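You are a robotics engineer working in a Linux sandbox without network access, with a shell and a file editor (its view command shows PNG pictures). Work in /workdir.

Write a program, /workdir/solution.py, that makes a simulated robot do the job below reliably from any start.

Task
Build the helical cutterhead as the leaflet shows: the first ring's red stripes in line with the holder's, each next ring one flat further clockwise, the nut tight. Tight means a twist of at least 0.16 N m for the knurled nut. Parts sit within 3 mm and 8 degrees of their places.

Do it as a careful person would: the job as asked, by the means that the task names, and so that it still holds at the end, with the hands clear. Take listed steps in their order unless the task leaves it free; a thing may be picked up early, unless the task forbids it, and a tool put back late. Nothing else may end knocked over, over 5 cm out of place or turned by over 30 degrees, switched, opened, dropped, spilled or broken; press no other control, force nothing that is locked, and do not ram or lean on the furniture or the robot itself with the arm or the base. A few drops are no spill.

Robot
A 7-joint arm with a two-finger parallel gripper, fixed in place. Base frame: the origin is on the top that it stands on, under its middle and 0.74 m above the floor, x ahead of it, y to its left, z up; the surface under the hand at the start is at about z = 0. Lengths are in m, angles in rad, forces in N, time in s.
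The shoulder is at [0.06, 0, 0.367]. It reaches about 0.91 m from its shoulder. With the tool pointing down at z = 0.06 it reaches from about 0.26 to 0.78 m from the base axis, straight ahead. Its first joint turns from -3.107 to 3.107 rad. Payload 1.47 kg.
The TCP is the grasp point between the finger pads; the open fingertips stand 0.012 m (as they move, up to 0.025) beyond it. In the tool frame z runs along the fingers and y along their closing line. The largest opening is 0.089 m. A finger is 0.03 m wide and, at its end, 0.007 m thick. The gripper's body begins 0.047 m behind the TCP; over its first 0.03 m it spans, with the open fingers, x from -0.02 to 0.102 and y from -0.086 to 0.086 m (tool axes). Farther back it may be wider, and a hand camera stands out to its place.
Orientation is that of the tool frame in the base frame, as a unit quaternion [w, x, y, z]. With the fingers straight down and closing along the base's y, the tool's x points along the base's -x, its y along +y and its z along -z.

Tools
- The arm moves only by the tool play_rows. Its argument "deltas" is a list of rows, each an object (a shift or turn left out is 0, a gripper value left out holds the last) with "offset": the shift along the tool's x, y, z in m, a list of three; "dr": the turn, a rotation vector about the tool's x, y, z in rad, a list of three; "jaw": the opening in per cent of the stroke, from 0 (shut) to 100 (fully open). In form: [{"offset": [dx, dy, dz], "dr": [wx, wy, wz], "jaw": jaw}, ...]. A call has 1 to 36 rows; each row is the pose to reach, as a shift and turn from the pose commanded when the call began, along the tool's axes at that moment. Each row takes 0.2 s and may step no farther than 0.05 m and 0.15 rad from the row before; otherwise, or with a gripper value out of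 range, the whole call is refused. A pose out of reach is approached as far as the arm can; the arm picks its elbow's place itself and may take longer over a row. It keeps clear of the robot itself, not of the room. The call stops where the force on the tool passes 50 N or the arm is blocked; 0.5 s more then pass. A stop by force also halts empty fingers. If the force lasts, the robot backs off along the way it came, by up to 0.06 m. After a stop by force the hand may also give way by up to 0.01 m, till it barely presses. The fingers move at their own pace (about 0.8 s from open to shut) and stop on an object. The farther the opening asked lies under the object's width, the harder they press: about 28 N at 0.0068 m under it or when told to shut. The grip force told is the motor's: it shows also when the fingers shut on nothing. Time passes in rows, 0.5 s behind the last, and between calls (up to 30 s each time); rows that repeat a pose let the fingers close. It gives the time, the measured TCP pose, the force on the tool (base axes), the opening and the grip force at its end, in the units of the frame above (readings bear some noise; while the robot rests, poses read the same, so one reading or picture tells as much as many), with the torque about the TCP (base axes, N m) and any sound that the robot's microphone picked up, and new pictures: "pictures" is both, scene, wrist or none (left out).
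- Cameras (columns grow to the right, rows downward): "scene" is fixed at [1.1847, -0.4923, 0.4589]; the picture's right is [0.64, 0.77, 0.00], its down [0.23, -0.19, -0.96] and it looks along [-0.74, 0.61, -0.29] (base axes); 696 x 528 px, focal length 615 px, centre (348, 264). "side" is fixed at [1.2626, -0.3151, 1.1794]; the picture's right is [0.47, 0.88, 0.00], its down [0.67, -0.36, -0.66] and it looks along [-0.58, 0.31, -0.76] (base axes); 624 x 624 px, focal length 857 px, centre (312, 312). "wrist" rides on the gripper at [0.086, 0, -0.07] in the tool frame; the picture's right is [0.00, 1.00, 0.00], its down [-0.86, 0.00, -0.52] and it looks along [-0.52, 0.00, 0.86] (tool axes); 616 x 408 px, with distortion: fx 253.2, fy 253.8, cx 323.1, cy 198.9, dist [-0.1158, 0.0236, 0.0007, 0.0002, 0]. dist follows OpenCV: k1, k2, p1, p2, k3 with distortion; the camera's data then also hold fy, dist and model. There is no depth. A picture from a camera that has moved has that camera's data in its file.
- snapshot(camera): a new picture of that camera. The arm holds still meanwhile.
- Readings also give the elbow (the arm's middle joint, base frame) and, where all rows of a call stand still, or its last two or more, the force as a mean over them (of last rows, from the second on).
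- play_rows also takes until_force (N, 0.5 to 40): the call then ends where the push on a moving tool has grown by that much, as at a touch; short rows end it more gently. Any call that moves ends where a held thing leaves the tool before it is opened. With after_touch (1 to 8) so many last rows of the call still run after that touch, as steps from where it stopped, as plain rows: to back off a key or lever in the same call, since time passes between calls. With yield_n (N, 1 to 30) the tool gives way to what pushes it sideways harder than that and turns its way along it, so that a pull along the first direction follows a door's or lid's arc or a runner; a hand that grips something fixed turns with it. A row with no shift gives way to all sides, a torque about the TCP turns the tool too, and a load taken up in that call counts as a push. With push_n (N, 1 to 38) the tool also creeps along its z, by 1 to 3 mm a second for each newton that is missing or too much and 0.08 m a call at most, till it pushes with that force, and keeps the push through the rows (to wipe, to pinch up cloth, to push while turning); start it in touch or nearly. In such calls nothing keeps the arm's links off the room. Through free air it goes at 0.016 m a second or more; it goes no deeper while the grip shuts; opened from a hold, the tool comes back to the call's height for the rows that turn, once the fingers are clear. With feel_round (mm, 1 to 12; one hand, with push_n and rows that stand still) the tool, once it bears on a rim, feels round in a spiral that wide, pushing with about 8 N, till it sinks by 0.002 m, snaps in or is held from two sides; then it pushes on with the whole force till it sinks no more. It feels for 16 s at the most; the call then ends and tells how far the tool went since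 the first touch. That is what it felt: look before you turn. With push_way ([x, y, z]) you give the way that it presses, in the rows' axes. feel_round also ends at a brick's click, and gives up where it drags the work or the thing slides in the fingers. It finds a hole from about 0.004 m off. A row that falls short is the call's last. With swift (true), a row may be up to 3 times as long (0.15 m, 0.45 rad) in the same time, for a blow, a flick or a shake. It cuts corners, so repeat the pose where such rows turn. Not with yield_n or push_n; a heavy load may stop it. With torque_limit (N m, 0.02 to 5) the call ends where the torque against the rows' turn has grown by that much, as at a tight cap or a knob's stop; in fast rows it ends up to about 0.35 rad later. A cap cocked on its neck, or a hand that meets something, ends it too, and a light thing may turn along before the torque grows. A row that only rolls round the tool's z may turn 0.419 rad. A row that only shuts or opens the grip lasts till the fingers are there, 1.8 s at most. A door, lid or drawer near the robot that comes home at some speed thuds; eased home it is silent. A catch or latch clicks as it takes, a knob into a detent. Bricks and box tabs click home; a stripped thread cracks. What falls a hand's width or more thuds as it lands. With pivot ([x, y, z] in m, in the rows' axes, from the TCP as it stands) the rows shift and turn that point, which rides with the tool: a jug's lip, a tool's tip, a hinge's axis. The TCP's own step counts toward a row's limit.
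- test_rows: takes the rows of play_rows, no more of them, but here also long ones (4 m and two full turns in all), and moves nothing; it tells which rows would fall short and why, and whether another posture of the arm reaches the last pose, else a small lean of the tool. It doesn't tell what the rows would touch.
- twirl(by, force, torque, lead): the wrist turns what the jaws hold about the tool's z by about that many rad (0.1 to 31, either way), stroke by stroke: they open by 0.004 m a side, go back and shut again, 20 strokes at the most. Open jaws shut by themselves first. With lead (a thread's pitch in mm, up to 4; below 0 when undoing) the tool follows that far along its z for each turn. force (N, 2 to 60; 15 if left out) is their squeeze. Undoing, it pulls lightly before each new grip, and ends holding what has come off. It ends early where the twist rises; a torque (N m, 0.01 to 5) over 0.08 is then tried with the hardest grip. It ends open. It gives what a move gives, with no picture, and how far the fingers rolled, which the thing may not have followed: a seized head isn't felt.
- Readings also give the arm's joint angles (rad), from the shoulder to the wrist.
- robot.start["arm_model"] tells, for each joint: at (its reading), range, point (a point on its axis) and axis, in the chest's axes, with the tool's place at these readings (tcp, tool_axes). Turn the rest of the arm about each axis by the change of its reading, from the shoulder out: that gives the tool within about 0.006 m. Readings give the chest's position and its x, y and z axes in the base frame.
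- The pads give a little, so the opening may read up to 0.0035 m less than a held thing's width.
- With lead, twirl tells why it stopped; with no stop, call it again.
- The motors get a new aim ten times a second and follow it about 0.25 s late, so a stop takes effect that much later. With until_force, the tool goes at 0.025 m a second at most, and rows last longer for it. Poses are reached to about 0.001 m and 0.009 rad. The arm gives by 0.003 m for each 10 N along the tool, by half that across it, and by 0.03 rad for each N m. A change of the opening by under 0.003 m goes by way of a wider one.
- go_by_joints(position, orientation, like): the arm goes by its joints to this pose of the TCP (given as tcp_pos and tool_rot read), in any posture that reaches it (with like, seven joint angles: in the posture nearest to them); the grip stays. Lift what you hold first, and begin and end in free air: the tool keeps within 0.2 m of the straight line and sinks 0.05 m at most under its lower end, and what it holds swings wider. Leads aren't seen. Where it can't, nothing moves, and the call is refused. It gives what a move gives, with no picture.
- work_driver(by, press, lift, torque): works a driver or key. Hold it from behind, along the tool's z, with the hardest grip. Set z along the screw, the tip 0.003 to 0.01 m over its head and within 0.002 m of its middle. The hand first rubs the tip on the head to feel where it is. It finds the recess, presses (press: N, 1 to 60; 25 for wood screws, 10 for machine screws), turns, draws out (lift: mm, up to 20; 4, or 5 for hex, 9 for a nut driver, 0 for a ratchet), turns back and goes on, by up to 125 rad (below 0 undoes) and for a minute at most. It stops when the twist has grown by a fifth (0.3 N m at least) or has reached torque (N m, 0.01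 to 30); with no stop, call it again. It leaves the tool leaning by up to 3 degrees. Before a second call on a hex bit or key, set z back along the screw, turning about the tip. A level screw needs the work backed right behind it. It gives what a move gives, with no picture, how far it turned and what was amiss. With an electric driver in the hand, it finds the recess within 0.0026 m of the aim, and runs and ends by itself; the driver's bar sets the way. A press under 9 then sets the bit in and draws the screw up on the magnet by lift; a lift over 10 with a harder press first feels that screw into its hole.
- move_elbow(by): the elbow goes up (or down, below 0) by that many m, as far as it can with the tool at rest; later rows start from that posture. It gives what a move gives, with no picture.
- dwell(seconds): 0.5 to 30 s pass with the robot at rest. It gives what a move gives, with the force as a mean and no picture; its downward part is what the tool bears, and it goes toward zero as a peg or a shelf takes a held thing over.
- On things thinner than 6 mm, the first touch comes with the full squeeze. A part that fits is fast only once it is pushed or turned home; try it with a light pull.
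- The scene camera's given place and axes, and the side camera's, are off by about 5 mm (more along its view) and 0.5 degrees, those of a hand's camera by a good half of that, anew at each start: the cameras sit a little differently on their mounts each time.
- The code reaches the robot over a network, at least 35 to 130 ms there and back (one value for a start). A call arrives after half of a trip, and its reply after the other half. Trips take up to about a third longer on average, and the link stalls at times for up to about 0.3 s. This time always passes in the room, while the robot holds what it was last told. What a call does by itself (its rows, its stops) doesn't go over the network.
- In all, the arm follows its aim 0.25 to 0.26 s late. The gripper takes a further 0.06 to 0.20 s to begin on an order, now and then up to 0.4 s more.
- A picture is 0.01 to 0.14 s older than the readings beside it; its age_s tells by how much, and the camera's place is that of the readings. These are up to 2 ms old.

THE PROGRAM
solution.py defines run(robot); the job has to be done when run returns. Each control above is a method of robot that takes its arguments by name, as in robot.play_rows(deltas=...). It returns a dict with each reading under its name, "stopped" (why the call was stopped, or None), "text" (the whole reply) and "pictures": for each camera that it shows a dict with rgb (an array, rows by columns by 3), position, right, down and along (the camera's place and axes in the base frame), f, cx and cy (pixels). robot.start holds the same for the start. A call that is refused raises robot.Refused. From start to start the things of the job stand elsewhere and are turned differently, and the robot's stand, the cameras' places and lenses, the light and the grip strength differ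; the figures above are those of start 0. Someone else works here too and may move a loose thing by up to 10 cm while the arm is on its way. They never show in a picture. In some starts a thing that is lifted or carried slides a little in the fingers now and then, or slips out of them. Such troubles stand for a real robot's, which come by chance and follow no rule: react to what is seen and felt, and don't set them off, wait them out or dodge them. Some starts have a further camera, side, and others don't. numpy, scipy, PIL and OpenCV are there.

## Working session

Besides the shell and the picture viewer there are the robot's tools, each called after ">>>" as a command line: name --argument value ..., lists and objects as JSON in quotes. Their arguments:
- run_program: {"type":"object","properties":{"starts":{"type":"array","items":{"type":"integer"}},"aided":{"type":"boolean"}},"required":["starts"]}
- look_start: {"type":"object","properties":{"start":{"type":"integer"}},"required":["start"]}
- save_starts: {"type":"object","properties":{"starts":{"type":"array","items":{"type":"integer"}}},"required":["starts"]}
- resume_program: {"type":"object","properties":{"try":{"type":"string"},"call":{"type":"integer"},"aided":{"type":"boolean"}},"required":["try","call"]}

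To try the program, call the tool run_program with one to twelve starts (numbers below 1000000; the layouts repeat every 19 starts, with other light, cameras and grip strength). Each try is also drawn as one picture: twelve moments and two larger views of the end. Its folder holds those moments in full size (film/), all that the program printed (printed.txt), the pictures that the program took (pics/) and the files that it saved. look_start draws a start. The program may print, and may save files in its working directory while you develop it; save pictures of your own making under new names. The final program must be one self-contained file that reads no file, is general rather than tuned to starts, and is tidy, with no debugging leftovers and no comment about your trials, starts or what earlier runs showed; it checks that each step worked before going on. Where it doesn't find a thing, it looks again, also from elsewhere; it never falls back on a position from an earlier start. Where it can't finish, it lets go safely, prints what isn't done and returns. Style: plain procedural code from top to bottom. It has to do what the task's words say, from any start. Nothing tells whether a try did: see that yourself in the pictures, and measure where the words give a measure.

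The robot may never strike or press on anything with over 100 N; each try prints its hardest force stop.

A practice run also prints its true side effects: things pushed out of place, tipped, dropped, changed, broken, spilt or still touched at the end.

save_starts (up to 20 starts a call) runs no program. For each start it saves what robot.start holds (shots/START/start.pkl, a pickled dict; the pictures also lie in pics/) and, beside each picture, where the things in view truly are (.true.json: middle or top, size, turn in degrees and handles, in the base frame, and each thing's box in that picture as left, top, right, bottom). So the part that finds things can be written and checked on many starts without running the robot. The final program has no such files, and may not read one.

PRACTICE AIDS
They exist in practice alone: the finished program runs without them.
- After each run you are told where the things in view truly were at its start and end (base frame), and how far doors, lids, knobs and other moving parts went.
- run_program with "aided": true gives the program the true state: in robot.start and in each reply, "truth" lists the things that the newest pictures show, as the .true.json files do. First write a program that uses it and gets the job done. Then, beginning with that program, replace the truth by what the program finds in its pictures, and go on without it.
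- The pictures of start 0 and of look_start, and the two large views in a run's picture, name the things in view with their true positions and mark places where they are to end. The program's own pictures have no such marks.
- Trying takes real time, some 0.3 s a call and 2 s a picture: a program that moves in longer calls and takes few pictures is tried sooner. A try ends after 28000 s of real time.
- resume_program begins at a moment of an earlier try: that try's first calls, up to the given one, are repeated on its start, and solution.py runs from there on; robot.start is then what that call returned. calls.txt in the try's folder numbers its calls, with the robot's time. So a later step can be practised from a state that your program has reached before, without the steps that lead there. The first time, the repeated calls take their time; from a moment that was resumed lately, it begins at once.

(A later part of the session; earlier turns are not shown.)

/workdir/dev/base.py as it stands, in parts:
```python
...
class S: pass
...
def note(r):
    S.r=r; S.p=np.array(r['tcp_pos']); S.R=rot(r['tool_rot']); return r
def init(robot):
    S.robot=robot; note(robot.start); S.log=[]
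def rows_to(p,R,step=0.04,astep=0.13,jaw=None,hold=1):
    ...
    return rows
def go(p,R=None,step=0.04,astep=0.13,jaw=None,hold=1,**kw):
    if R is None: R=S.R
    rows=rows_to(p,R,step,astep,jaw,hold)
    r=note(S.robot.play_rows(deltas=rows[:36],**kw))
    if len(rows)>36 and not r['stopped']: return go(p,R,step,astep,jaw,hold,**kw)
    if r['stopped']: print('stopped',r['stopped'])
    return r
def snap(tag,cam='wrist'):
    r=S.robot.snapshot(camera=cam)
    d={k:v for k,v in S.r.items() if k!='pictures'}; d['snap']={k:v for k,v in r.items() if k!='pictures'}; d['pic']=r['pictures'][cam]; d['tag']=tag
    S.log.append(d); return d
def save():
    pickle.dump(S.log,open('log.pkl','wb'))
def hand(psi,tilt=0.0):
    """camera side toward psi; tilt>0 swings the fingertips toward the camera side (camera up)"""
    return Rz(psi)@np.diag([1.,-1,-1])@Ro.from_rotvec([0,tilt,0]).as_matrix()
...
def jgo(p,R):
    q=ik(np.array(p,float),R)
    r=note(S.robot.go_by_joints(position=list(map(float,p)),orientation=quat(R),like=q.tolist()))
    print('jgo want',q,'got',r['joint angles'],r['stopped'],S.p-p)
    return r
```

View /workdir/view/a.png

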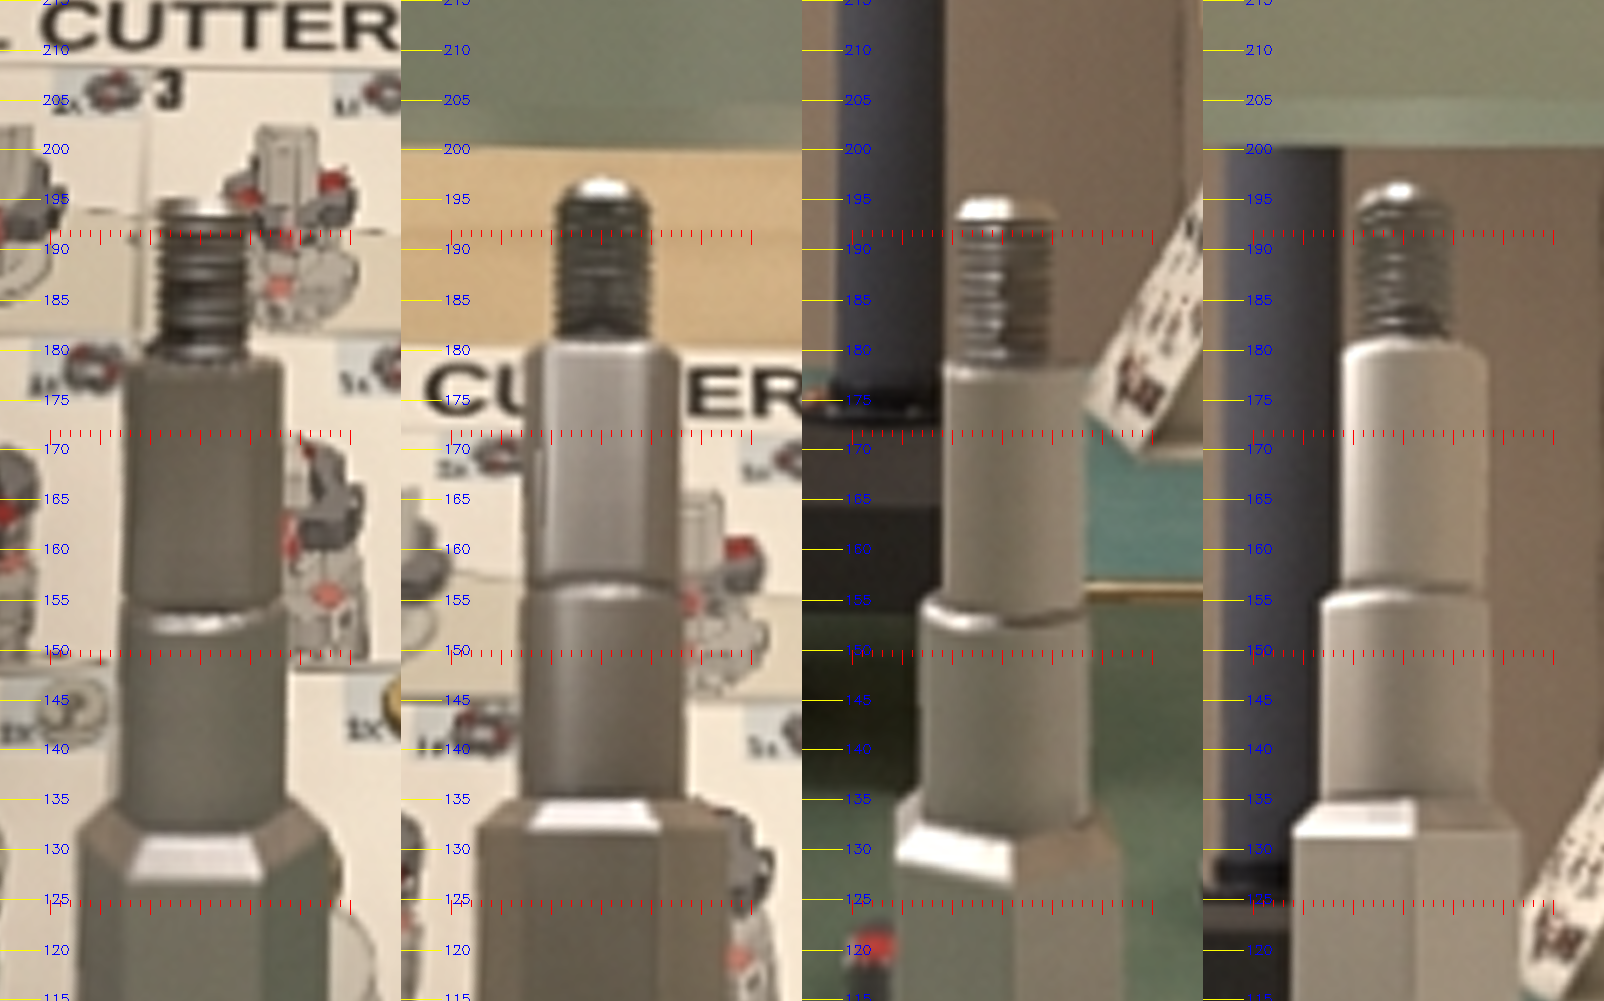

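View /workdir/view/b.png

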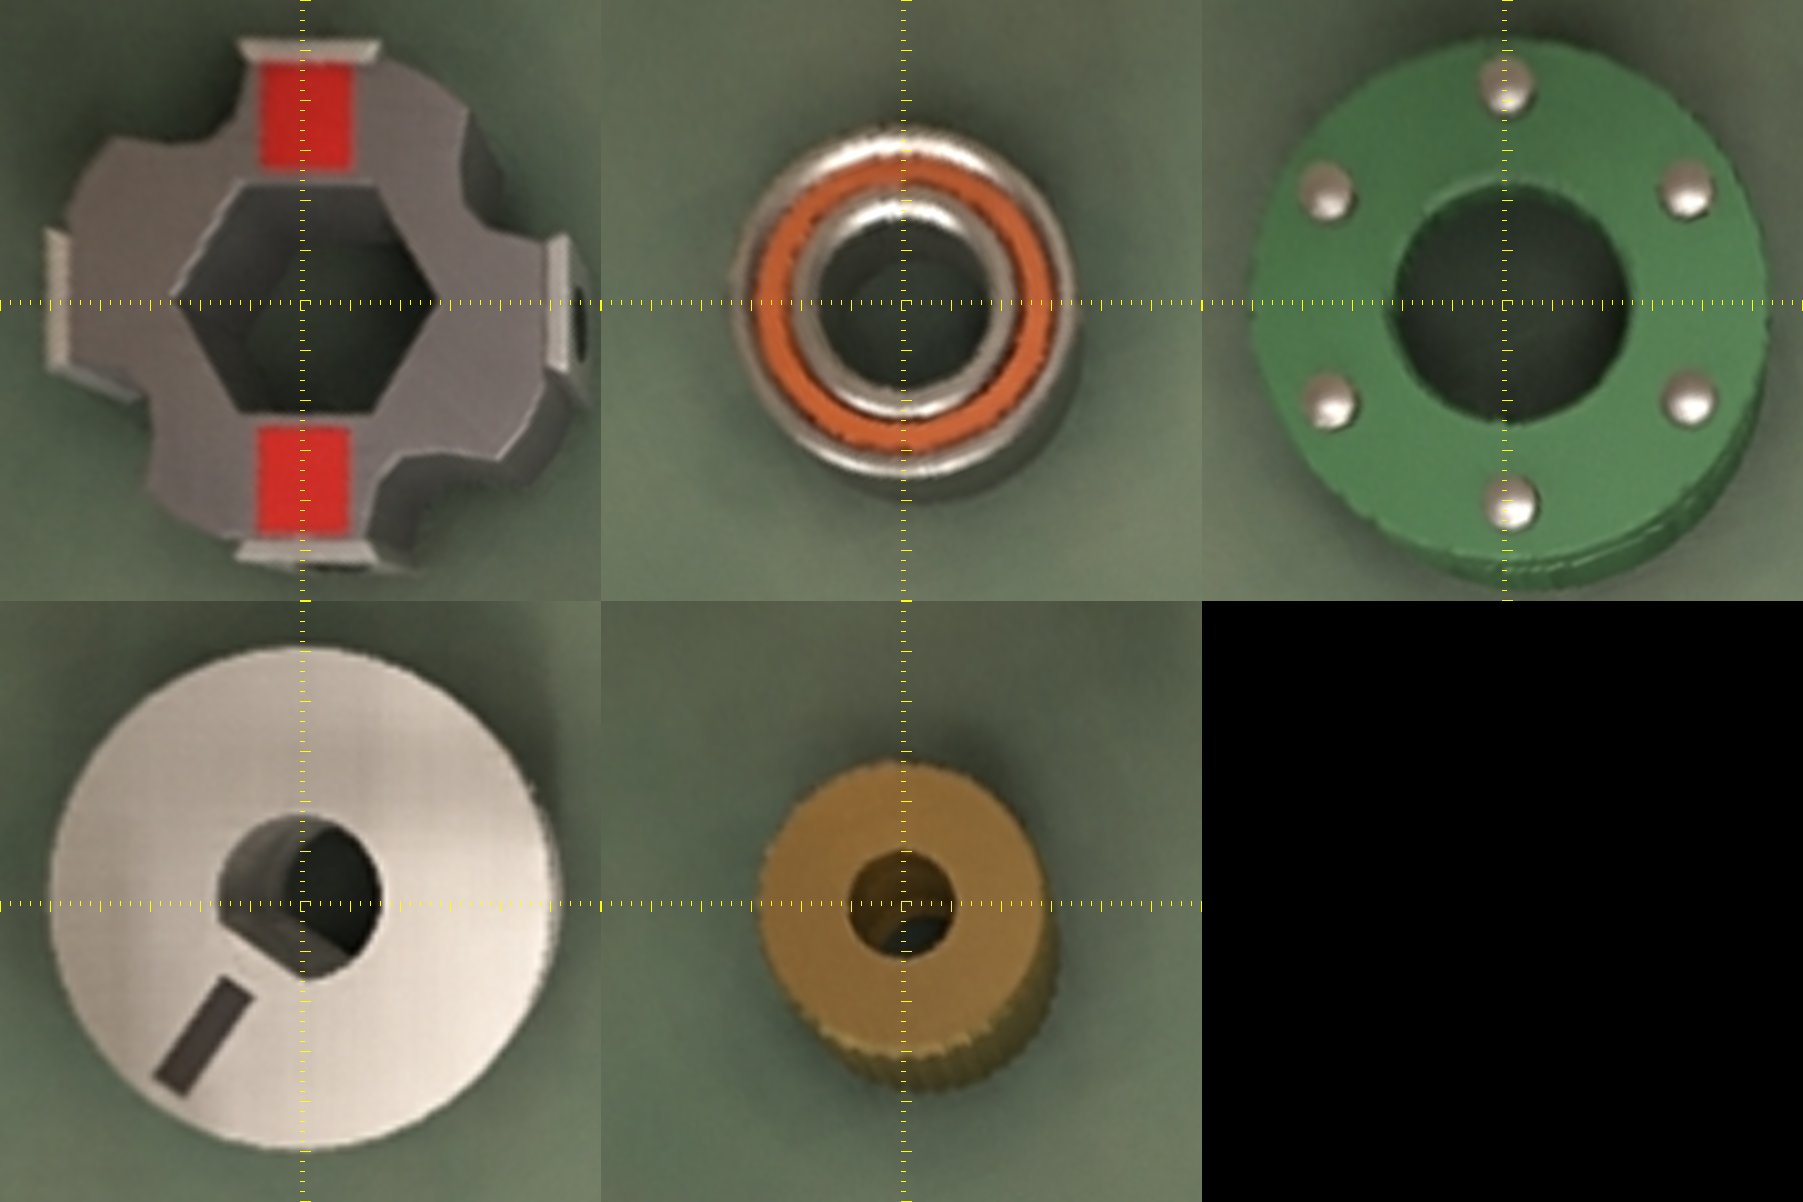

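```bash
cd /workdir; cat >> dev/base.py <<'E'
def tip(w): return 0.012+math.sqrt(0.055**2-(0.03547-(0.0889-w)/2)**2)-0.04204
def jaw(w): return max(0,min(100,w/0.0889*100))
def grip(j,n=1): return note(S.robot.play_rows(deltas=[{'jaw':j}]*n))
def fine(p,R,n=3):
    for i in range(n):
        go(p,R)
        e=S.p-p; a=Ro.from_matrix(R.T@S.R).as_rotvec()
        if np.linalg.norm(e)<0.0003 and np.linalg.norm(a)<0.004: break
    return i,e*1000,a
def extra(r):
    return {k:v for k,v in r.items() if k not in ('truth','pictures','text','chest position','chest axes','elbow','joint angles','tool_rot')}
def truth(name,near):
    T=[t for t in S.robot.snapshot(camera='scene')['truth'] if t['name']==name]
    return min(T,key=lambda t:np.linalg.norm(np.array(t['centre'])-near))
E
cat dev/base.py > solution.py; cat >> solution.py <<'E'
def run(robot):
    init(robot)
    pi=math.pi
    h=np.array([0.480,0.190,0])
    T=robot.start['truth']
    rings=[t for t in T if t['name']=='cutter ring']
    jgo([0.4,0.1,0.35],hand(-pi/2))
    for k,t in enumerate(rings):
        c=np.array(t['centre'])*[1,1,0]; yaw=math.radians(t['yaw'])
        away=math.atan2(*(c-h)[1::-1]); az=math.atan2(c[1],c[0]-0.06)
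        want=-1.2 if k!=3 else 0.0
        psi=min([yaw+i*pi/2 for i in range(-6,7)],key=lambda a:abs(a-want))
        if k in(5,6): psi=min([yaw+i*pi/2 for i in range(-6,7)],key=lambda a:abs(a+1.2))
        if k==3: psi=min([yaw+i*pi/2 for i in range(-6,7)],key=lambda a:abs(a+0.6))+0; psi=math.radians(42)
        if k==4 : psi=math.radians(3)
        if k==2 : psi=math.radians(54)
        go([c[0],c[1],0.26],hand(psi),jaw=jaw(0.068))
        print(k,'over',fine(c+[0,0,0.06],hand(psi)),S.r['grip_width'])
        r=go(c+[0,0,tip(0.052)+0.004],hand(psi),until_force=10)
        r=grip(0); print('grip',extra(r)); 
        go(S.p+[0,0,0.23],hand(psi)); snap('held')
        goal=-k*pi/3
        turn=min([goal-yaw+i*pi for i in range(-6,7)],key=lambda a:abs(psi+a-0.2))
        R=hand(psi+turn)
        go(h+[0,0,0.25],R); print('above',fine(h+[0,0,0.228],R)); snap('held'); print(truth('cutter ring',S.p))
        r=go(h+[0,0,0.17],R,until_force=5); print(extra(r))
        r=go(h+[0,0,0.14 if k==0 else 0.151],R,step=0.002,until_force=3); print(extra(r)); snap('in')
        if k==0: go(S.p+[0,0,0.002],R)
        r=grip(jaw(0.062),4); print('open',extra(r)); snap('let go')
        print(truth('cutter ring',h+[0,0,0.036+0.015*k]))
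        go(h+[0,0,0.26],R)
    for name,w,zb,psi in (('end collar',0.043,0.134,-2.0),('ball bearing',0.035,0.144,-1.0),('bearing housing',0.052,0.144,-1.2),('drive pulley',0.05,0.155,0),('knurled nut',0.029,0.18,0)):
        t=[t for t in T if t['name']==name][0]
        c=np.array(t['centre'])*[1,1,0]; yaw=math.radians(t['yaw'])
        if name=='end collar': psi=2.4
        if name=='drive pulley':
            R=hand(0,0.25); d=tip(w)+0.012
            go([c[0]-0.06,c[1],0.26],R,jaw=jaw(w+0.016)); fine(c+[0,0,0.008]-R[:,2]*0.06,R)
            go(c+[0,0,0.008]-R[:,2]*tip(w),R,until_force=10); print(extra(grip(0)))
            p=S.p.copy(); go(p+[0,0,0.03],R); go(p+[-0.15,0,0.03],R); print(extra(go(p+[-0.15,0,0],R,until_force=3))); grip(jaw(w+0.016),3); go(S.p+[0,0,0.05],R)
            t=truth(name,c); print(t); c=np.array(t['centre'])*[1,1,0]; yaw=math.radians(t['yaw'])
        go([c[0],c[1],0.26],hand(psi),jaw=jaw(w+0.016))
        print(name,'over',fine(c+[0,0,0.06],hand(psi)),S.r['grip_width']); snap('over')
        up=0.002
        r=go(c+[0,0,tip(w)+up],hand(psi),until_force=10)
        r=grip(0); print('grip',extra(r)); 
        go(S.p+[0,0,0.23],hand(psi)); snap('held')
        R=hand(psi-yaw if name=='drive pulley' else 0.3)
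        go(h+[0,0,0.25],R); print('above',fine(h+[0,0,0.228],R)); snap('held'); print(truth(name,S.p))
        r=go(h+[0,0,zb+tip(w)+up-0.004],R,step=0.003,until_force=5); print(extra(r),'bottom',S.p[2]-tip(w)-up); snap('in')
        print(truth(name,S.p))
        if name=='knurled nut':
            for i in range(4):
                r=note(robot.twirl(by=31,force=15,torque=0.25,lead=1.5)); print(r['text']); print(truth(name,S.p))
                if 'twist' in r['text']: break
        r=grip(jaw(w+0.012),4); print('open',extra(r)); snap('let go')
        print(truth(name,S.p))
        go(h+[0,0,0.26])
    save()
E
```

```text
(no output)
```

>>> run_program --starts '[0]' --aided true

```text
start 0: the program crashed; ended at 1155 s after 1129 calls; force stops 0; side effects: ch ring7 is still touched; picture: runs/005_start0/film.png
truly, at the start (base frame, m): cutter ring middle [0.38, 0.081, 0.008], turned -29.0 degrees; cutter ring middle [0.332, 0.167, 0.008], turned -96.0 degrees; cutter ring middle [0.229, 0.101, 0.008], turned 144.0 degrees; cutter ring middle [0.52, 0.292, 0.008], turned -138.0 degrees; cutter ring middle [0.253, 0.191, 0.008], turned 3.0 degrees; cutter ring middle [0.205, 0.288, 0.008], turned 5.0 degrees; cutter ring middle [0.298, 0.272, 0.008], turned 162.0 degrees; end collar middle [0.376, 0.282, 0.005], turned -32.0 degrees; ball bearing middle [0.602, 0.108, 0.005], turned 82.0 degrees; bearing housing middle [0.468, 0.05, 0.007], turned -29.0 degrees; drive pulley middle [0.796, 0.052, 0.012], turned -35.0 degrees; knurled nut middle [0.707, 0.16, 0.007], turned 96.0 degrees
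truly, at the end (base frame, m): cutter ring middle [0.48, 0.19, 0.038], turned 0.0 degrees; cutter ring middle [0.48, 0.19, 0.053], turned -60.0 degrees; cutter ring middle [0.48, 0.19, 0.068], turned 60.0 degrees; cutter ring middle [0.48, 0.19, 0.083], turned 180.0 degrees; cutter ring middle [0.48, 0.19, 0.098], turned -60.0 degrees; cutter ring middle [0.48, 0.19, 0.113], turned 59.0 degrees; cutter ring middle [0.38, 0.237, 0.234], turned 90.0 degrees; end collar middle [0.376, 0.282, 0.005], turned -32.0 degrees; ball bearing middle [0.602, 0.108, 0.005], turned 82.0 degrees; bearing housing middle [0.468, 0.05, 0.007], turned -29.0 degrees; drive pulley middle [0.796, 0.052, 0.012], turned -35.0 degrees; knurled nut middle [0.707, 0.16, 0.007], turned 96.0 degrees; leaflet middle [0.481, 0.452, 0.133], turned 2.0 degrees

  File "solution.py", line 108, in run
    r=go(h+[0,0,0.14 if k==0 else 0.151],R,step=0.002,until_force=3); print(extra(r)); snap('in')
  File "solution.py", line 26, in go
    if len(rows)>36 and not r['stopped']: return go(p,R,step,astep,jaw,hold,**kw)
                                                 ~~^^^^^^^^^^^^^^^^^^^^^^^^^^^^^^
  File "solution.py", line 26, in go
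    if len(rows)>36 and not r['stopped']: return go(p,R,step,astep,jaw,hold,**kw)
                                                 ~~^^^^^^^^^^^^^^^^^^^^^^^^^^^^^^
  File "solution.py", line 26, in go
    if len(rows)>36 and not r['stopped']: return go(p,R,step,astep,jaw,hold,**kw)
                                                 ~~^^^^^^^^^^^^^^^^^^^^^^^^^^^^^^
  [Previous line repeated 984 more times]
  File "solution.py", line 25, in go
    r=note(S.robot.play_rows(deltas=rows[:36],**kw))
           ~~~~~~~~~~~~~~~~~^^^^^^^^^^^^^^^^^^^^^^^
    ~~~~~~~~~^^^^^^^^^^^^^^^^^^^^^^^^^^^^^^^^^^^^^^^^^^^^^^^^^^^^^^^^^^^^^^^^^^^^^^^^^^^^^^^^^^^^
    for chunk in iterable:
                 ^^^^^^^^
    yield from _iterencode_dict(o, _current_indent_level)
    yield from chunks
    yield from chunks
    yield from chunks
    yield from chunks
    yield buf + _floatstr(value)
                ~~~~~~~~~^^^^^^^
RecursionError: maximum recursion depth exceeded
```

```bash
cd /workdir; cut -c1-420 runs/005_start0/printed.txt | head -60; sed -n 135,150p runs/005_start0/calls.txt
```

```text
jgo want [ 0.2868 -0.4067  0.      2.3716 -0.      1.1764  1.8574] got [0.255, -0.403, 0.03, 2.368, 0.01, 1.178, 1.85] None [ 0.0003  0.0006 -0.0002]
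0 over (2, array([0. , 0.3, 0.1]), array([-0.0004,  0.0063, -0.0007])) 0.068
grip {'stopped': None, 'time_s': 15.6, 'tcp_pos': [0.3799, 0.0814, 0.0252], 'force': [-0.8, -0.5, 0.3], 'mean force': [-0.01, 0.2, 0.27], 'torque': [-0.01, 0.01, -0.01], 'grip_width': 0.0521, 'grasp_force': 27.9, "joints allow a turn about the tool's z of": [3.316, -4.712]}
above (2, array([ 0.6, -0.6, -0.1]), array([ 0.   , -0.004,  0.006]))
{'name': 'cutter ring', 'centre': [0.481, 0.189, 0.21], 'size': [0.052, 0.052, 0.015], 'yaw': -1.0, 'tilt': 0, 'foot_top_z': [0.203, 0.218]}
{'stopped': None, 'time_s': 25.5, 'tcp_pos': [0.4796, 0.1905, 0.17], 'force': [-0.9, -0.8, -2.1], 'torque': [-0.02, -0.02, 0.0], 'grip_width': 0.0521, 'grasp_force': 27.6, "joints allow a turn about the tool's z of": [2.793, -4.189]}
stopped stopped in row 10: the force on the tool changed by as much as was asked; the commanded pose now lies on the row's line, as far along as the tool got
{'stopped': "stopped in row 10: the force on the tool changed by as much as was asked; the commanded pose now lies on the row's line, as far along as the tool got", 'time_s': 28.1, 'tcp_pos': [0.4798, 0.1897, 0.1548], 'force': [0.1, 0.0, -1.9], 'torque': [0.02, 0.06, -0.01], 'grip_width': 0.0521, 'grasp_force': 27.5, "joints allow a turn about the tool's z of": [3.316, -4.189], 'stopped in row 10': "the force on the 
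open {'stopped': None, 'time_s': 30.7, 'tcp_pos': [0.4808, 0.1891, 0.1564], 'force': [0.1, 0.2, -1.4], 'mean force': [0.08, -0.07, -0.19], 'torque': [0.03, 0.0, 0.01], 'grip_width': 0.0624, 'grasp_force': 0.0, "joints allow a turn about the tool's z of": [3.316, -4.189]}
{'name': 'cutter ring', 'centre': [0.48, 0.19, 0.038], 'size': [0.052, 0.052, 0.015], 'yaw': 0.0, 'tilt': 0, 'foot_top_z': [0.03, 0.045]}
1 over (1, array([-0.1, -0.1, -0.1]), array([ 0.0013, -0.0015, -0.0015])) 0.0685
grip {'stopped': None, 'time_s': 42.2, 'tcp_pos': [0.331, 0.1671, 0.0252], 'force': [-0.1, 0.0, -0.2], 'mean force': [-0.09, 0.09, 0.16], 'torque': [0.0, -0.03, -0.01], 'grip_width': 0.0519, 'grasp_force': 27.9, "joints allow a turn about the tool's z of": [1.745, -6.283]}
above (2, array([ 0.6,  0.4, -0.1]), array([-0.0042,  0.0047, -0.0017]))
{'name': 'cutter ring', 'centre': [0.48, 0.191, 0.21], 'size': [0.052, 0.052, 0.015], 'yaw': -60.0, 'tilt': 1, 'foot_top_z': [0.202, 0.218]}
{'stopped': None, 'time_s': 52.5, 'tcp_pos': [0.4794, 0.1893, 0.1704], 'force': [-0.6, 0.3, -1.2], 'torque': [-0.02, 0.0, -0.02], 'grip_width': 0.0519, 'grasp_force': 27.6, "joints allow a turn about the tool's z of": [1.745, -5.236]}
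{'stopped': None, 'time_s': 55.3, 'tcp_pos': [0.48, 0.1898, 0.1498], 'force': [-0.3, -2.1, -2.0], 'torque': [-0.05, -0.02, -0.01], 'grip_width': 0.0519, 'grasp_force': 27.9, "joints allow a turn about the tool's z of": [2.269, -5.236]}
open {'stopped': None, 'time_s': 57.3, 'tcp_pos': [0.4803, 0.1897, 0.1507], 'force': [0.5, 0.4, 0.7], 'mean force': [-0.09, -0.28, -0.22], 'torque': [-0.01, 0.01, 0.0], 'grip_width': 0.0624, 'grasp_force': 0.1, "joints allow a turn about the tool's z of": [2.269, -5.236]}
{'name': 'cutter ring', 'centre': [0.48, 0.19, 0.053], 'size': [0.052, 0.052, 0.015], 'yaw': -60.0, 'tilt': 0, 'foot_top_z': [0.045, 0.06]}
2 over (2, array([-0.2, -0.4,  0.4]), array([ 0.0072, -0.0008, -0.0072])) 0.0682
grip {'stopped': None, 'time_s': 70.9, 'tcp_pos': [0.2294, 0.1006, 0.0264], 'force': [0.9, 1.3, 0.4], 'mean force': [-0.13, -0.3, 1.17], 'torque': [0.0, -0.02, -0.04], 'grip_width': 0.0523, 'grasp_force': 27.6, "joints allow a turn about the tool's z of": [3.316, -1.571]}
above (2, array([ 0.5, -0.5,  0.8]), array([ 0.0014, -0.0024, -0.0016]))
{'name': 'cutter ring', 'centre': [0.48, 0.19, 0.207], 'size': [0.052, 0.052, 0.015], 'yaw': 60.0, 'tilt': 0, 'foot_top_z': [0.2, 0.215]}
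{'stopped': None, 'time_s': 82.4, 'tcp_pos': [0.4796, 0.1895, 0.1695], 'force': [0.3, -0.2, -1.3], 'torque': [0.04, -0.01, -0.01], 'grip_width': 0.0523, 'grasp_force': 28.0, "joints allow a turn about the tool's z of": [2.793, -4.014]}
stopped stopped in row 11: the force on the tool changed by as much as was asked; the commanded pose now lies on the row's line, as far along as the tool got
{'stopped': "stopped in row 11: the force on the tool changed by as much as was asked; the commanded pose now lies on the row's line, as far along as the tool got", 'time_s': 85.3, 'tcp_pos': [0.4802, 0.1902, 0.1513], 'force': [-0.9, -0.6, -2.5], 'torque': [0.01, -0.01, -0.02], 'grip_width': 0.0523, 'grasp_force': 27.5, "joints allow a turn about the tool's z of": [2.793, -4.014], 'stopped in row 11': "the force on t
open {'stopped': None, 'time_s': 86.9, 'tcp_pos': [0.4801, 0.1901, 0.1513], 'force': [-0.7, 0.8, 0.3], 'mean force': [0.03, 0.02, -0.2], 'torque': [-0.02, 0.01, 0.01], 'grip_width': 0.0623, 'grasp_force': 0.1, "joints allow a turn about the tool's z of": [2.793, -4.014]}
{'name': 'cutter ring', 'centre': [0.48, 0.19, 0.068], 'size': [0.052, 0.052, 0.015], 'yaw': 60.0, 'tilt': 0, 'foot_top_z': [0.06, 0.075]}
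3 over (2, array([ 0. ,  0.5, -0.1]), array([-0.0045,  0.0004, -0.0035])) 0.0685
grip {'stopped': None, 'time_s': 98.7, 'tcp_pos': [0.5193, 0.2919, 0.0255], 'force': [0.0, -0.3, -0.4], 'mean force': [0.04, -0.09, -0.04], 'torque': [-0.01, -0.04, 0.02], 'grip_width': 0.0521, 'grasp_force': 27.8, "joints allow a turn about the tool's z of": [3.84, -3.491]}
above (2, array([-0.3, -0.4,  0. ]), array([ 0.002, -0.   , -0.   ]))
{'name': 'cutter ring', 'centre': [0.48, 0.19, 0.208], 'size': [0.052, 0.052, 0.015], 'yaw': -180.0, 'tilt': 0, 'foot_top_z': [0.2, 0.215]}
{'stopped': None, 'time_s': 109.0, 'tcp_pos': [0.48, 0.1892, 0.1696], 'force': [-0.1, -0.4, -0.8], 'torque': [0.01, 0.0, 0.01], 'grip_width': 0.0521, 'grasp_force': 28.2, "joints allow a turn about the tool's z of": [3.316, -3.491]}
stopped stopped in row 8: the force on the tool changed by as much as was asked; the commanded pose now lies on the row's line, as far along as the tool got
{'stopped': "stopped in row 8: the force on the tool changed by as much as was asked; the commanded pose now lies on the row's line, as far along as the tool got", 'time_s': 111.2, 'tcp_pos': [0.4806, 0.1898, 0.1594], 'force': [-0.5, -0.4, -2.1], 'torque': [0.05, 0.03, 0.01], 'grip_width': 0.0521, 'grasp_force': 27.8, "joints allow a turn about the tool's z of": [3.316, -3.491], 'stopped in row 8': "the force on the 
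open {'stopped': None, 'time_s': 113.0, 'tcp_pos': [0.4806, 0.1898, 0.1593], 'force': [-0.4, 0.1, 0.1], 'mean force': [0.04, -0.09, -0.2], 'torque': [-0.04, 0.0, 0.04], 'grip_width': 0.0626, 'grasp_force': 0.0, "joints allow a turn about the tool's z of": [3.316, -3.491]}
{'name': 'cutter ring', 'centre': [0.48, 0.19, 0.083], 'size': [0.052, 0.052, 0.015], 'yaw': -180.0, 'tilt': 0, 'foot_top_z': [0.075, 0.09]}
4 over (2, array([0.5, 0.4, 0. ]), array([ 0.0001, -0.002 ,  0.0044])) 0.0687
grip {'stopped': None, 'time_s': 124.3, 'tcp_pos': [0.2532, 0.1906, 0.0269], 'force': [-0.5, 0.0, 0.5], 'mean force': [0.0, 0.13, 0.36], 'torque': [0.01, 0.01, -0.02], 'grip_width': 0.0519, 'grasp_force': 28.2, "joints allow a turn about the tool's z of": [3.491, -4.887]}
above (2, array([0.3, 0.1, 0.3]), array([ 0.0065,  0.0032, -0.0017]))
{'name': 'cutter ring', 'centre': [0.48, 0.19, 0.209], 'size': [0.052, 0.052, 0.015], 'yaw': -60.0, 'tilt': 0, 'foot_top_z': [0.201, 0.216]}
{'stopped': None, 'time_s': 135.3, 'tcp_pos': [0.4798, 0.1896, 0.1688], 'force': [0.0, 1.2, -2.6], 'torque': [-0.04, -0.02, 0.0], 'grip_width': 0.0519, 'grasp_force': 27.3, "joints allow a turn about the tool's z of": [2.269, -4.538]}
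stopped stopped in row 8: the force on the tool changed by as much as was asked; the commanded pose now lies on the row's line, as far along as the tool got
{'stopped': "stopped in row 8: the force on the tool changed by as much as was asked; the commanded pose now lies on the row's line, as far along as the tool got", 'time_s': 137.4, 'tcp_pos': [0.4798, 0.1903, 0.1581], 'force': [-0.3, -0.1, -2.8], 'torque': [0.02, 0.02, 0.01], 'grip_width': 0.0519, 'grasp_force': 27.9, "joints allow a turn about the tool's z of": [2.269, -4.538], 'stopped in row 8': "the force on the 
open {'stopped': None, 'time_s': 139.1, 'tcp_pos': [0.4799, 0.1902, 0.1582], 'force': [-0.6, 0.4, -0.3], 'mean force': [0.03, 0.13, -0.21], 'torque': [-0.03, 0.0, -0.01], 'grip_width': 0.0623, 'grasp_force': 0.1, "joints allow a turn about the tool's z of": [2.269, -4.538]}
{'name': 'cutter ring', 'centre': [0.48, 0.19, 0.098], 'size': [0.052, 0.052, 0.015], 'yaw': -60.0, 'tilt': 0, 'foot_top_z': [0.09, 0.105]}
5 over (2, array([ 0. ,  0.1, -0.1]), array([-0.0015,  0.0014, -0.0075])) 0.0684
grip {'stopped': None, 'time_s': 150.8, 'tcp_pos': [0.2049, 0.288, 0.0261], 'force': [-0.3, 0.7, 0.5], 'mean force': [-0.03, 0.0, 0.28], 'torque': [0.01, -0.04, 0.01], 'grip_width': 0.0519, 'grasp_force': 28.3, "joints allow a turn about the tool's z of": [0.524, -5.236]}
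above (2, array([0. , 0.2, 0.4]), array([-0.0019,  0.0005,  0.0047]))
{'name': 'cutter ring', 'centre': [0.48, 0.19, 0.205], 'size': [0.052, 0.052, 0.015], 'yaw': 60.0, 'tilt': 0, 'foot_top_z': [0.197, 0.212]}
{'stopped': None, 'time_s': 161.5, 'tcp_pos': [0.4792, 0.1908, 0.17], 'force': [-1.0, -0.9, -1.5], 'torque': [-0.02, 0.02, 0.0], 'grip_width': 0.0519, 'grasp_force': 27.6, "joints allow a turn about the tool's z of": [2.793, -4.014]}
{'stopped': None, 'time_s': 164.3, 'tcp_pos': [0.4799, 0.1897, 0.1509], 'force': [-1.4, 2.0, -1.5], 'torque': [0.02, 0.06, 0.01], 'grip_width': 0.0519, 'grasp_force': 27.5, "joints allow a turn about the tool's z of": [2.793, -4.014]}
open {'stopped': None, 'time_s': 166.0, 'tcp_pos': [0.4809, 0.1892, 0.1512], 'force': [-0.2, 0.2, 0.1], 'mean force': [-0.44, 0.3, -0.26], 'torque': [0.0, -0.04, -0.01], 'grip_width': 0.0624, 'grasp_force': 0.1, "joints allow a turn about the tool's z of": [2.793, -4.014]}
{'name': 'cutter ring', 'centre': [0.48, 0.19, 0.113], 'size': [0.052, 0.052, 0.015], 'yaw': 59.0, 'tilt': 0, 'foot_top_z': [0.105, 0.12]}
6 over (2, array([0. , 0.1, 0.1]), array([-0.0004, -0.0028,  0.0068])) 0.0683
grip {'stopped': None, 'time_s': 178.2, 'tcp_pos': [0.2978, 0.2717, 0.0264], 'force': [0.0, -0.3, -0.2], 'mean force': [-0.09, 0.03, 0.15], 'torque': [-0.05, 0.03, -0.01], 'grip_width': 0.0522, 'grasp_force': 28.3, "joints allow a turn about the tool's z of": [1.222, -6.283]}
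above (2, array([-100.3,   47.5,   25.2]), array([ 0.0031, -0.0031, -1.5708]))
{'name': 'cutter ring', 'centre': [0.38, 0.237, 0.234], 'size': [0.052, 0.052, 0.015], 'yaw': 90.0, 'tilt': 0, 'foot_top_z': [0.227, 0.242]}
{'stopped': None, 'time_s': 186.4, 'tcp_pos': [0.3797, 0.2375, 0.2532], 'force': [-0.5, 0.2, -1.4], 'torque': [-0.02, 0.02, -0.01], 'grip_width': 0.0522, 'grasp_force': 27.9, 'out of reach, approached as far as the arm can': "row 1 (row 1: the arm would meet the robot's body; short by 0.011 m and 0.122 rad)", "joints allow a turn about the tool's z of": [0.0, -6.283]}
Traceback (most recent call last):
135 180.3 s snapshot
136 183.1 s play_rows
137 183.8 s play_rows
138 184.6 s play_rows
139 185.5 s play_rows
140 185.6 s snapshot
141 185.7 s snapshot
142 186.4 s play_rows
143 187.4 s play_rows
144 188.4 s play_rows
145 189.4 s play_rows
146 190.4 s play_rows
147 191.4 s play_rows
148 192.3 s play_rows
149 193.3 s play_rows
150 194.3 s play_rows
```

View /workdir/runs/005_start0/film.png

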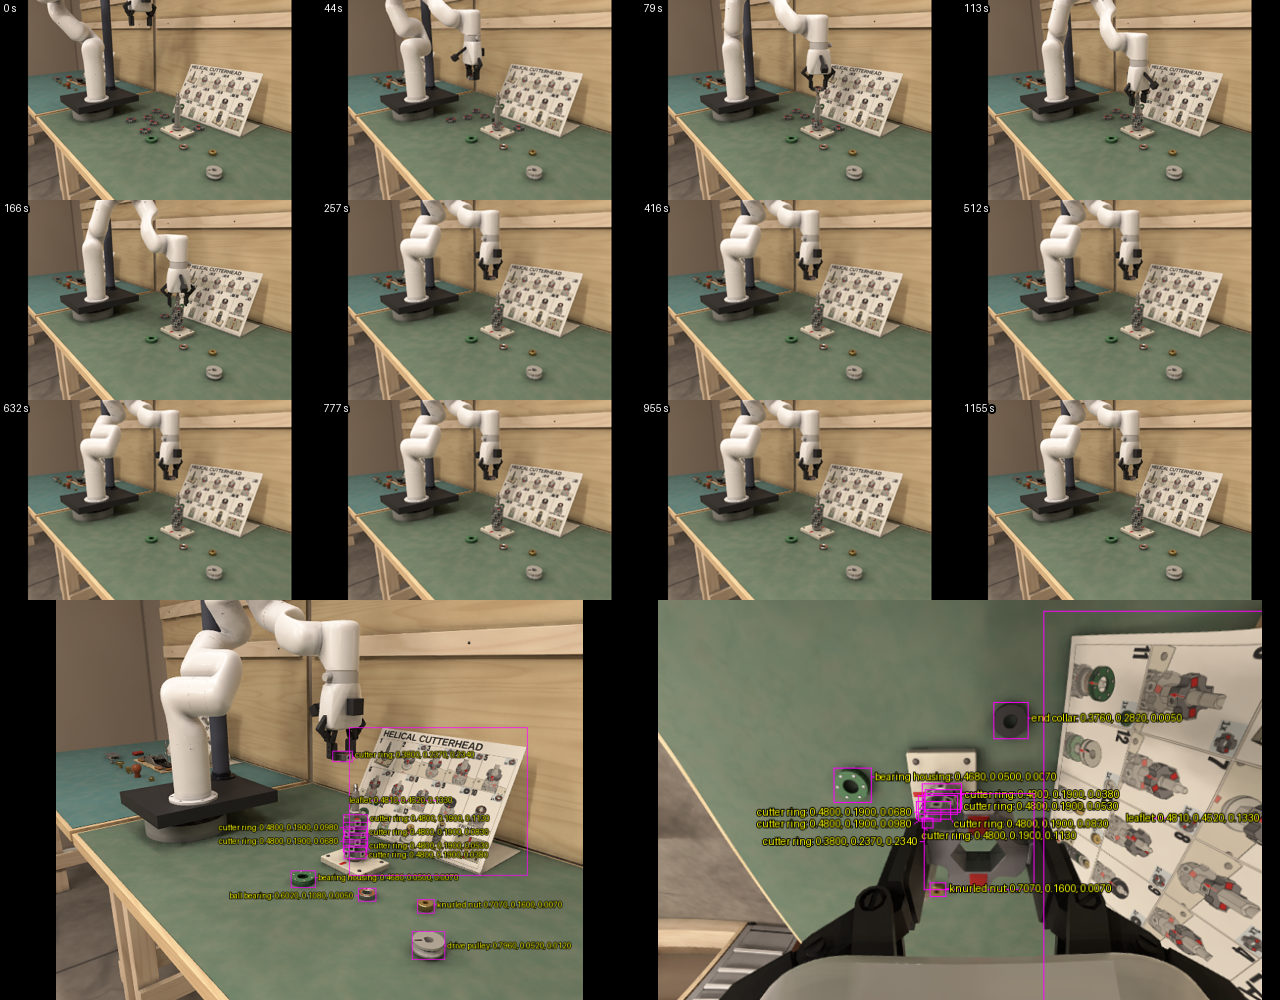

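```bash
cd /workdir; python3 - <<'E'
s=open('dev/base.py').read()
a=s.index('def go(p'); b=s.index('def snap(')
s=s[:a]+'''def play(poses,jaw=None,**kw):
    """poses: absolute, relative to the tracked command"""
    rows=[{'offset':(S.cR.T@(p-S.cp)).tolist(),'dr':Ro.from_matrix(S.cR.T@R).as_rotvec().tolist()} for p,R in poses]
    if jaw is not None:
        for r in rows: r['jaw']=jaw
    r=note(S.robot.play_rows(deltas=rows,**kw))
    S.cp,S.cR=poses[-1]
    if r['stopped'] or 'push_n' in kw or 'yield_n' in kw or np.linalg.norm(S.cp-S.p)>0.003: S.cp,S.cR=S.p,S.R
    return r
def go(p,R=None,step=0.04,astep=0.13,jaw=None,hold=1,**kw):
    p=np.array(p,float)
    if R is None: R=S.cR
    w=Ro.from_matrix(R@S.cR.T).as_rotvec()
    n=max(1,int(math.ceil(max(np.linalg.norm(p-S.cp)/step,np.linalg.norm(w)/astep))))
    poses=[(S.cp+(p-S.cp)*k/n,Ro.from_rotvec(w*k/n).as_matrix()@S.cR) for k in list(range(1,n+1))+[n]*hold]
    for i in range(0,len(poses),20):
        r=play(poses[i:i+20],jaw,**kw)
        if r['stopped'] or 'out of reach' in r['text']: print('stopped',r['text'][-300:] if not r['stopped'] else r['stopped']); break
    return r
'''+s[b:]
s=s.replace("S.robot=robot; note(robot.start); S.log=[]","S.robot=robot; note(robot.start); S.log=[]; S.cp,S.cR=S.p,S.R")
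s=s.replace("    print('jgo want'","    S.cp,S.cR=np.array(p,float),R\n    print('jgo want'")
a=s.index('def fine('); b=s.index('def extra(')
s=s[:a]+'''def err(p,R): return np.r_[(S.p-p)*1000,Ro.from_matrix(S.R@R.T).as_rotvec()*1000].round(1)
def fine(p,R,n=1):
    go(p,R); return err(p,R)
'''+s[b:]
s=s.replace("'joint angles','tool_rot')","'joint angles','tool_rot',\"joints allow a turn about the tool's z of\") and not k.startswith('stopped in')")
open('dev/base.py','w').write(s)
E
cat dev/base.py > solution.py; cat >> solution.py <<'E'
def run(robot):
    init(robot)
    pi=math.pi
    h=np.array([0.480,0.190,0])
    T=robot.snapshot(camera='scene')['truth']
    psi=math.atan2(S.R[1,0],S.R[0,0]); print(psi)
    t=truth('cutter ring',S.p); yaw=math.radians(t['yaw'])
    turn=min([-yaw+i*pi for i in range(-6,7)],key=lambda a:abs(psi+a-0.2))
    R=hand(psi+turn)
    jgo(h+[0,0,0.27],R)
    p=h+[0,0,0.235]
    go(p,R); print('arrive',err(p,R))
    for i in range(3): go(p,R); print('same',err(p,R))
    for d in ([.0003,0,0],[.0006,0,0],[.0009,0,0],[.0012,0,0],[.0006,0,0],[0,0,0],[0,.0003,0],[0,.0006,0],[0,.0009,0],[0,0,0],[0,0,.001],[0,0,.002],[0,0,.005],[0,0,.01],[0,0,.02],[0,0,.01],[0,0,0],[0.03,0,0],[0,0,0],[0,0.03,0],[0,0,0]):
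        go(p+d,R); print(d,err(p+d,R))
    for i in range(3):
        go(p+[0,0,0.03],R); go(p,R,step=0.005,hold=3); print('slow',err(p,R))
    r=go(h+[0,0,0.15],R,step=0.005,until_force=6); print(extra(r))
    r=go(h+[0,0,0.14],R,step=0.002,until_force=10); print(extra(r)); print(truth('cutter ring',S.p))
    go(S.cp+[0,0,0.003])
    r=grip(jaw(0.062),3)
    go(h+[0,0,0.26],R)
    for name,w,zb,psi in (('end collar',0.043,0.135,2.4),('ball bearing',0.035,0.145,-1.0),('bearing housing',0.052,0.145,-1.2),('drive pulley',0.05,0.155,0),('knurled nut',0.029,0.18,0)):
        t=[t for t in T if t['name']==name][0] if name!='end collar' else {'centre':[0.376,0.282,0],'yaw':0}
        c=np.array(t['centre'])*[1,1,0]; yaw=math.radians(t['yaw'])
        go(S.cp,hand(0.5))
        if name=='drive pulley':
            R=hand(0,0.25)
            go([c[0]-0.06,c[1],0.26],R,jaw=jaw(w+0.016)); fine(c+[0,0,0.008]-R[:,2]*0.06,R)
            go(c+[0,0,0.007]-R[:,2]*tip(w),R,until_force=10); print(extra(grip(0)))
            p=S.cp.copy(); go(p+[0,0,0.03],R); go(p+[-0.15,-0.05,0.03],R); print(extra(go(p+[-0.15,-0.05,0],R,until_force=4))); grip(jaw(w+0.016),3); go(S.p+[0,0,0.05],R)
            t=truth(name,c); print(t); c=np.array(t['centre'])*[1,1,0]; yaw=math.radians(t['yaw'])
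        go([c[0],c[1],0.26],hand(psi),jaw=jaw(w+0.016))
        print(name,'over',fine(c+[0,0,0.06],hand(psi)),S.r['grip_width']); snap('over')
        up=0.002
        r=go(c+[0,0,tip(w)+up],hand(psi),until_force=10)
        r=grip(0); print('grip',extra(r)); 
        go(S.cp+[0,0,0.23],hand(psi)); snap('held')
        R=hand(psi-yaw if name=='drive pulley' else 0.3)
        go(h+[0,0,0.25],R); print('above',fine(h+[0,0,0.228],R)); snap('held'); print(truth(name,S.p))
        r=go(h+[0,0,zb+tip(w)+up-0.004],R,step=0.003,until_force=5); print(extra(r),'bottom',S.p[2]-tip(w)-up); snap('in')
        print(truth(name,S.p))
        if S.p[2]-tip(w)-up>zb+0.004 and name!='knurled nut':
            r=play([(S.cp,S.cR)]*3,push_n=10,feel_round=2); print(r['text'],'bottom',S.p[2]-tip(w)-up); print(truth(name,S.p))
        if name=='knurled nut':
            for i in range(3):
                r=note(robot.twirl(by=31,force=15,torque=0.25,lead=1.5)); print(r['text']); print(truth(name,S.p)); S.cp,S.cR=S.p,S.R
                if 'twist' in r['text']: break
        r=grip(jaw(w+0.012),4); print('open',extra(r)); snap('let go')
        print(truth(name,S.p))
        go(h+[0,0,0.26])
    save()
E
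```

```text
(no output)
```

>>> resume_program --try "005_start0" --call 134 --aided true

```text
start 0: the program ran to its end; ended at 538 s after 155 calls; force stops 0; side effects: none; picture: runs/006_start0/film.png
truly, at the start (base frame, m): cutter ring middle [0.38, 0.081, 0.008], turned -29.0 degrees; cutter ring middle [0.332, 0.167, 0.008], turned -96.0 degrees; cutter ring middle [0.229, 0.101, 0.008], turned 144.0 degrees; cutter ring middle [0.52, 0.292, 0.008], turned -138.0 degrees; cutter ring middle [0.253, 0.191, 0.008], turned 3.0 degrees; cutter ring middle [0.205, 0.288, 0.008], turned 5.0 degrees; cutter ring middle [0.298, 0.272, 0.008], turned 162.0 degrees; end collar middle [0.376, 0.282, 0.005], turned -32.0 degrees; ball bearing middle [0.602, 0.108, 0.005], turned 82.0 degrees; bearing housing middle [0.468, 0.05, 0.007], turned -29.0 degrees; drive pulley middle [0.796, 0.052, 0.012], turned -35.0 degrees; knurled nut middle [0.707, 0.16, 0.007], turned 96.0 degrees
truly, at the end (base frame, m): cutter ring middle [0.48, 0.19, 0.038], turned 0.0 degrees; cutter ring middle [0.48, 0.19, 0.053], turned -60.0 degrees; cutter ring middle [0.48, 0.19, 0.068], turned 60.0 degrees; cutter ring middle [0.48, 0.19, 0.083], turned 180.0 degrees; cutter ring middle [0.48, 0.19, 0.098], turned -60.0 degrees; cutter ring middle [0.48, 0.19, 0.113], turned 59.0 degrees; cutter ring middle [0.48, 0.19, 0.128], turned 0.0 degrees; end collar middle [0.48, 0.19, 0.14], turned -152.0 degrees; ball bearing middle [0.48, 0.19, 0.15], turned 153.0 degrees; bearing housing middle [0.48, 0.19, 0.152], turned 56.0 degrees; drive pulley middle [0.48, 0.19, 0.167], turned 0.0 degrees; knurled nut middle [0.48, 0.19, 0.186], turned 113.0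 degrees; leaflet middle [0.481, 0.452, 0.133], turned 2.0 degrees
the tool got", 'time_s': 380.6, 'tcp_pos': [0.48, 0.1898, 0.2159], 'force': [-0.4, -0.1, 0.9], 'torque': [-0.01, 0.02, 0.0], 'grip_width': 0.0293, 'grasp_force': 28.0} bottom 0.1892177047265011
{'name': 'knurled nut', 'centre': [0.48, 0.19, 0.195], 'size': [0.029, 0.029, 0.013], 'yaw': 113.0, 'tilt': 0, 'foot_top_z': [0.188, 0.201]}
time_s: 442.3
tcp_pos: [0.4799, 0.1893, 0.2114]
tool_rot: [-0.005, -0.397, 0.918, 0.004]
force: [0.7, -0.6, -0.6]
mean force: [-0.08, -0.18, -0.11]
torque: [-0.01, 0.01, 0.0]
grip_width: 0.0449
grasp_force: 0.0
joint angles: [0.492, 0.138, -0.072, 2.231, 0.024, 0.784, 2.73]
elbow: [0.143, 0.0384, 0.6524]
chest position: [0.0, -0.0002, 0.3669]
chest axes: [[1.0, 0.0, 0.0], [0.0, 1.0, 0.0], [0.0, 0.0, 1.0]]
fingers rolled: 18.326
strokes: 7
{'name': 'knurled nut', 'centre': [0.48, 0.19, 0.19], 'size': [0.029, 0.029, 0.013], 'yaw': 141.0, 'tilt': 0, 'foot_top_z': [0.184, 0.197]}
time_s: 502.2
tcp_pos: [0.4803, 0.1901, 0.2081]
tool_rot: [-0.002, -0.394, 0.919, 0.005]
force: [0.7, 0.0, 0.9]
mean force: [-0.14, -0.03, -0.07]
torque: [0.01, 0.03, 0.01]
grip_width: 0.0449
grasp_force: 0.0
joint angles: [0.438, 0.143, -0.017, 2.236, 0.017, 0.766, 2.738]
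elbow: [0.1455, 0.0392, 0.6475]
chest position: [0.0, -0.0002, 0.3669]
chest axes: [[1.0, 0.0, 0.0], [0.0, 1.0, 0.0], [0.0, 0.0, 1.0]]
fingers rolled: 15.708
strokes: 6
{'name': 'knurled nut', 'centre': [0.48, 0.19, 0.187], 'size': [0.029, 0.029, 0.013], 'yaw': -40.0, 'tilt': 0, 'foot_top_z': [0.18, 0.193]}
time_s: 534.7
tcp_pos: [0.4804, 0.1897, 0.2067]
tool_rot: [-0.003, 0.985, 0.171, -0.006]
force: [-0.5, -0.2, -0.6]
mean force: [-0.01, 0.15, -0.04]
torque: [-0.04, 0.02, 0.01]
grip_width: 0.0449
grasp_force: 0.1
joint angles: [0.234, 0.152, 0.19, 2.232, -0.028, 0.77, 0.099]
elbow: [0.1485, 0.0304, 0.6466]
chest position: [0.0, -0.0002, 0.3669]
chest axes: [[1.0, 0.0, 0.0], [0.0, 1.0, 0.0], [0.0, 0.0, 1.0]]
fingers rolled: 3.211
strokes: 4
stopped: the twist at the wrist rose to the torque asked for
{'name': 'knurled nut', 'centre': [0.48, 0.19, 0.186], 'size': [0.029, 0.029, 0.013], 'yaw': 113.0, 'tilt': 0, 'foot_top_z': [0.179, 0.192]}
open {'stopped': None, 'time_s': 536.2, 'tcp_pos': [0.4804, 0.1897, 0.2067], 'force': [-0.1, -0.1, -0.1], 'mean force': [-0.41, -0.06, 0.07], 'torque': [0.0, 0.01, -0.02], 'grip_width': 0.041, 'grasp_force': 0.2}
{'name': 'knurled nut', 'centre': [0.48, 0.19, 0.186], 'size': [0.029, 0.029, 0.013], 'yaw': 113.0, 'tilt': 0, 'foot_top_z': [0.179, 0.192]}
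```

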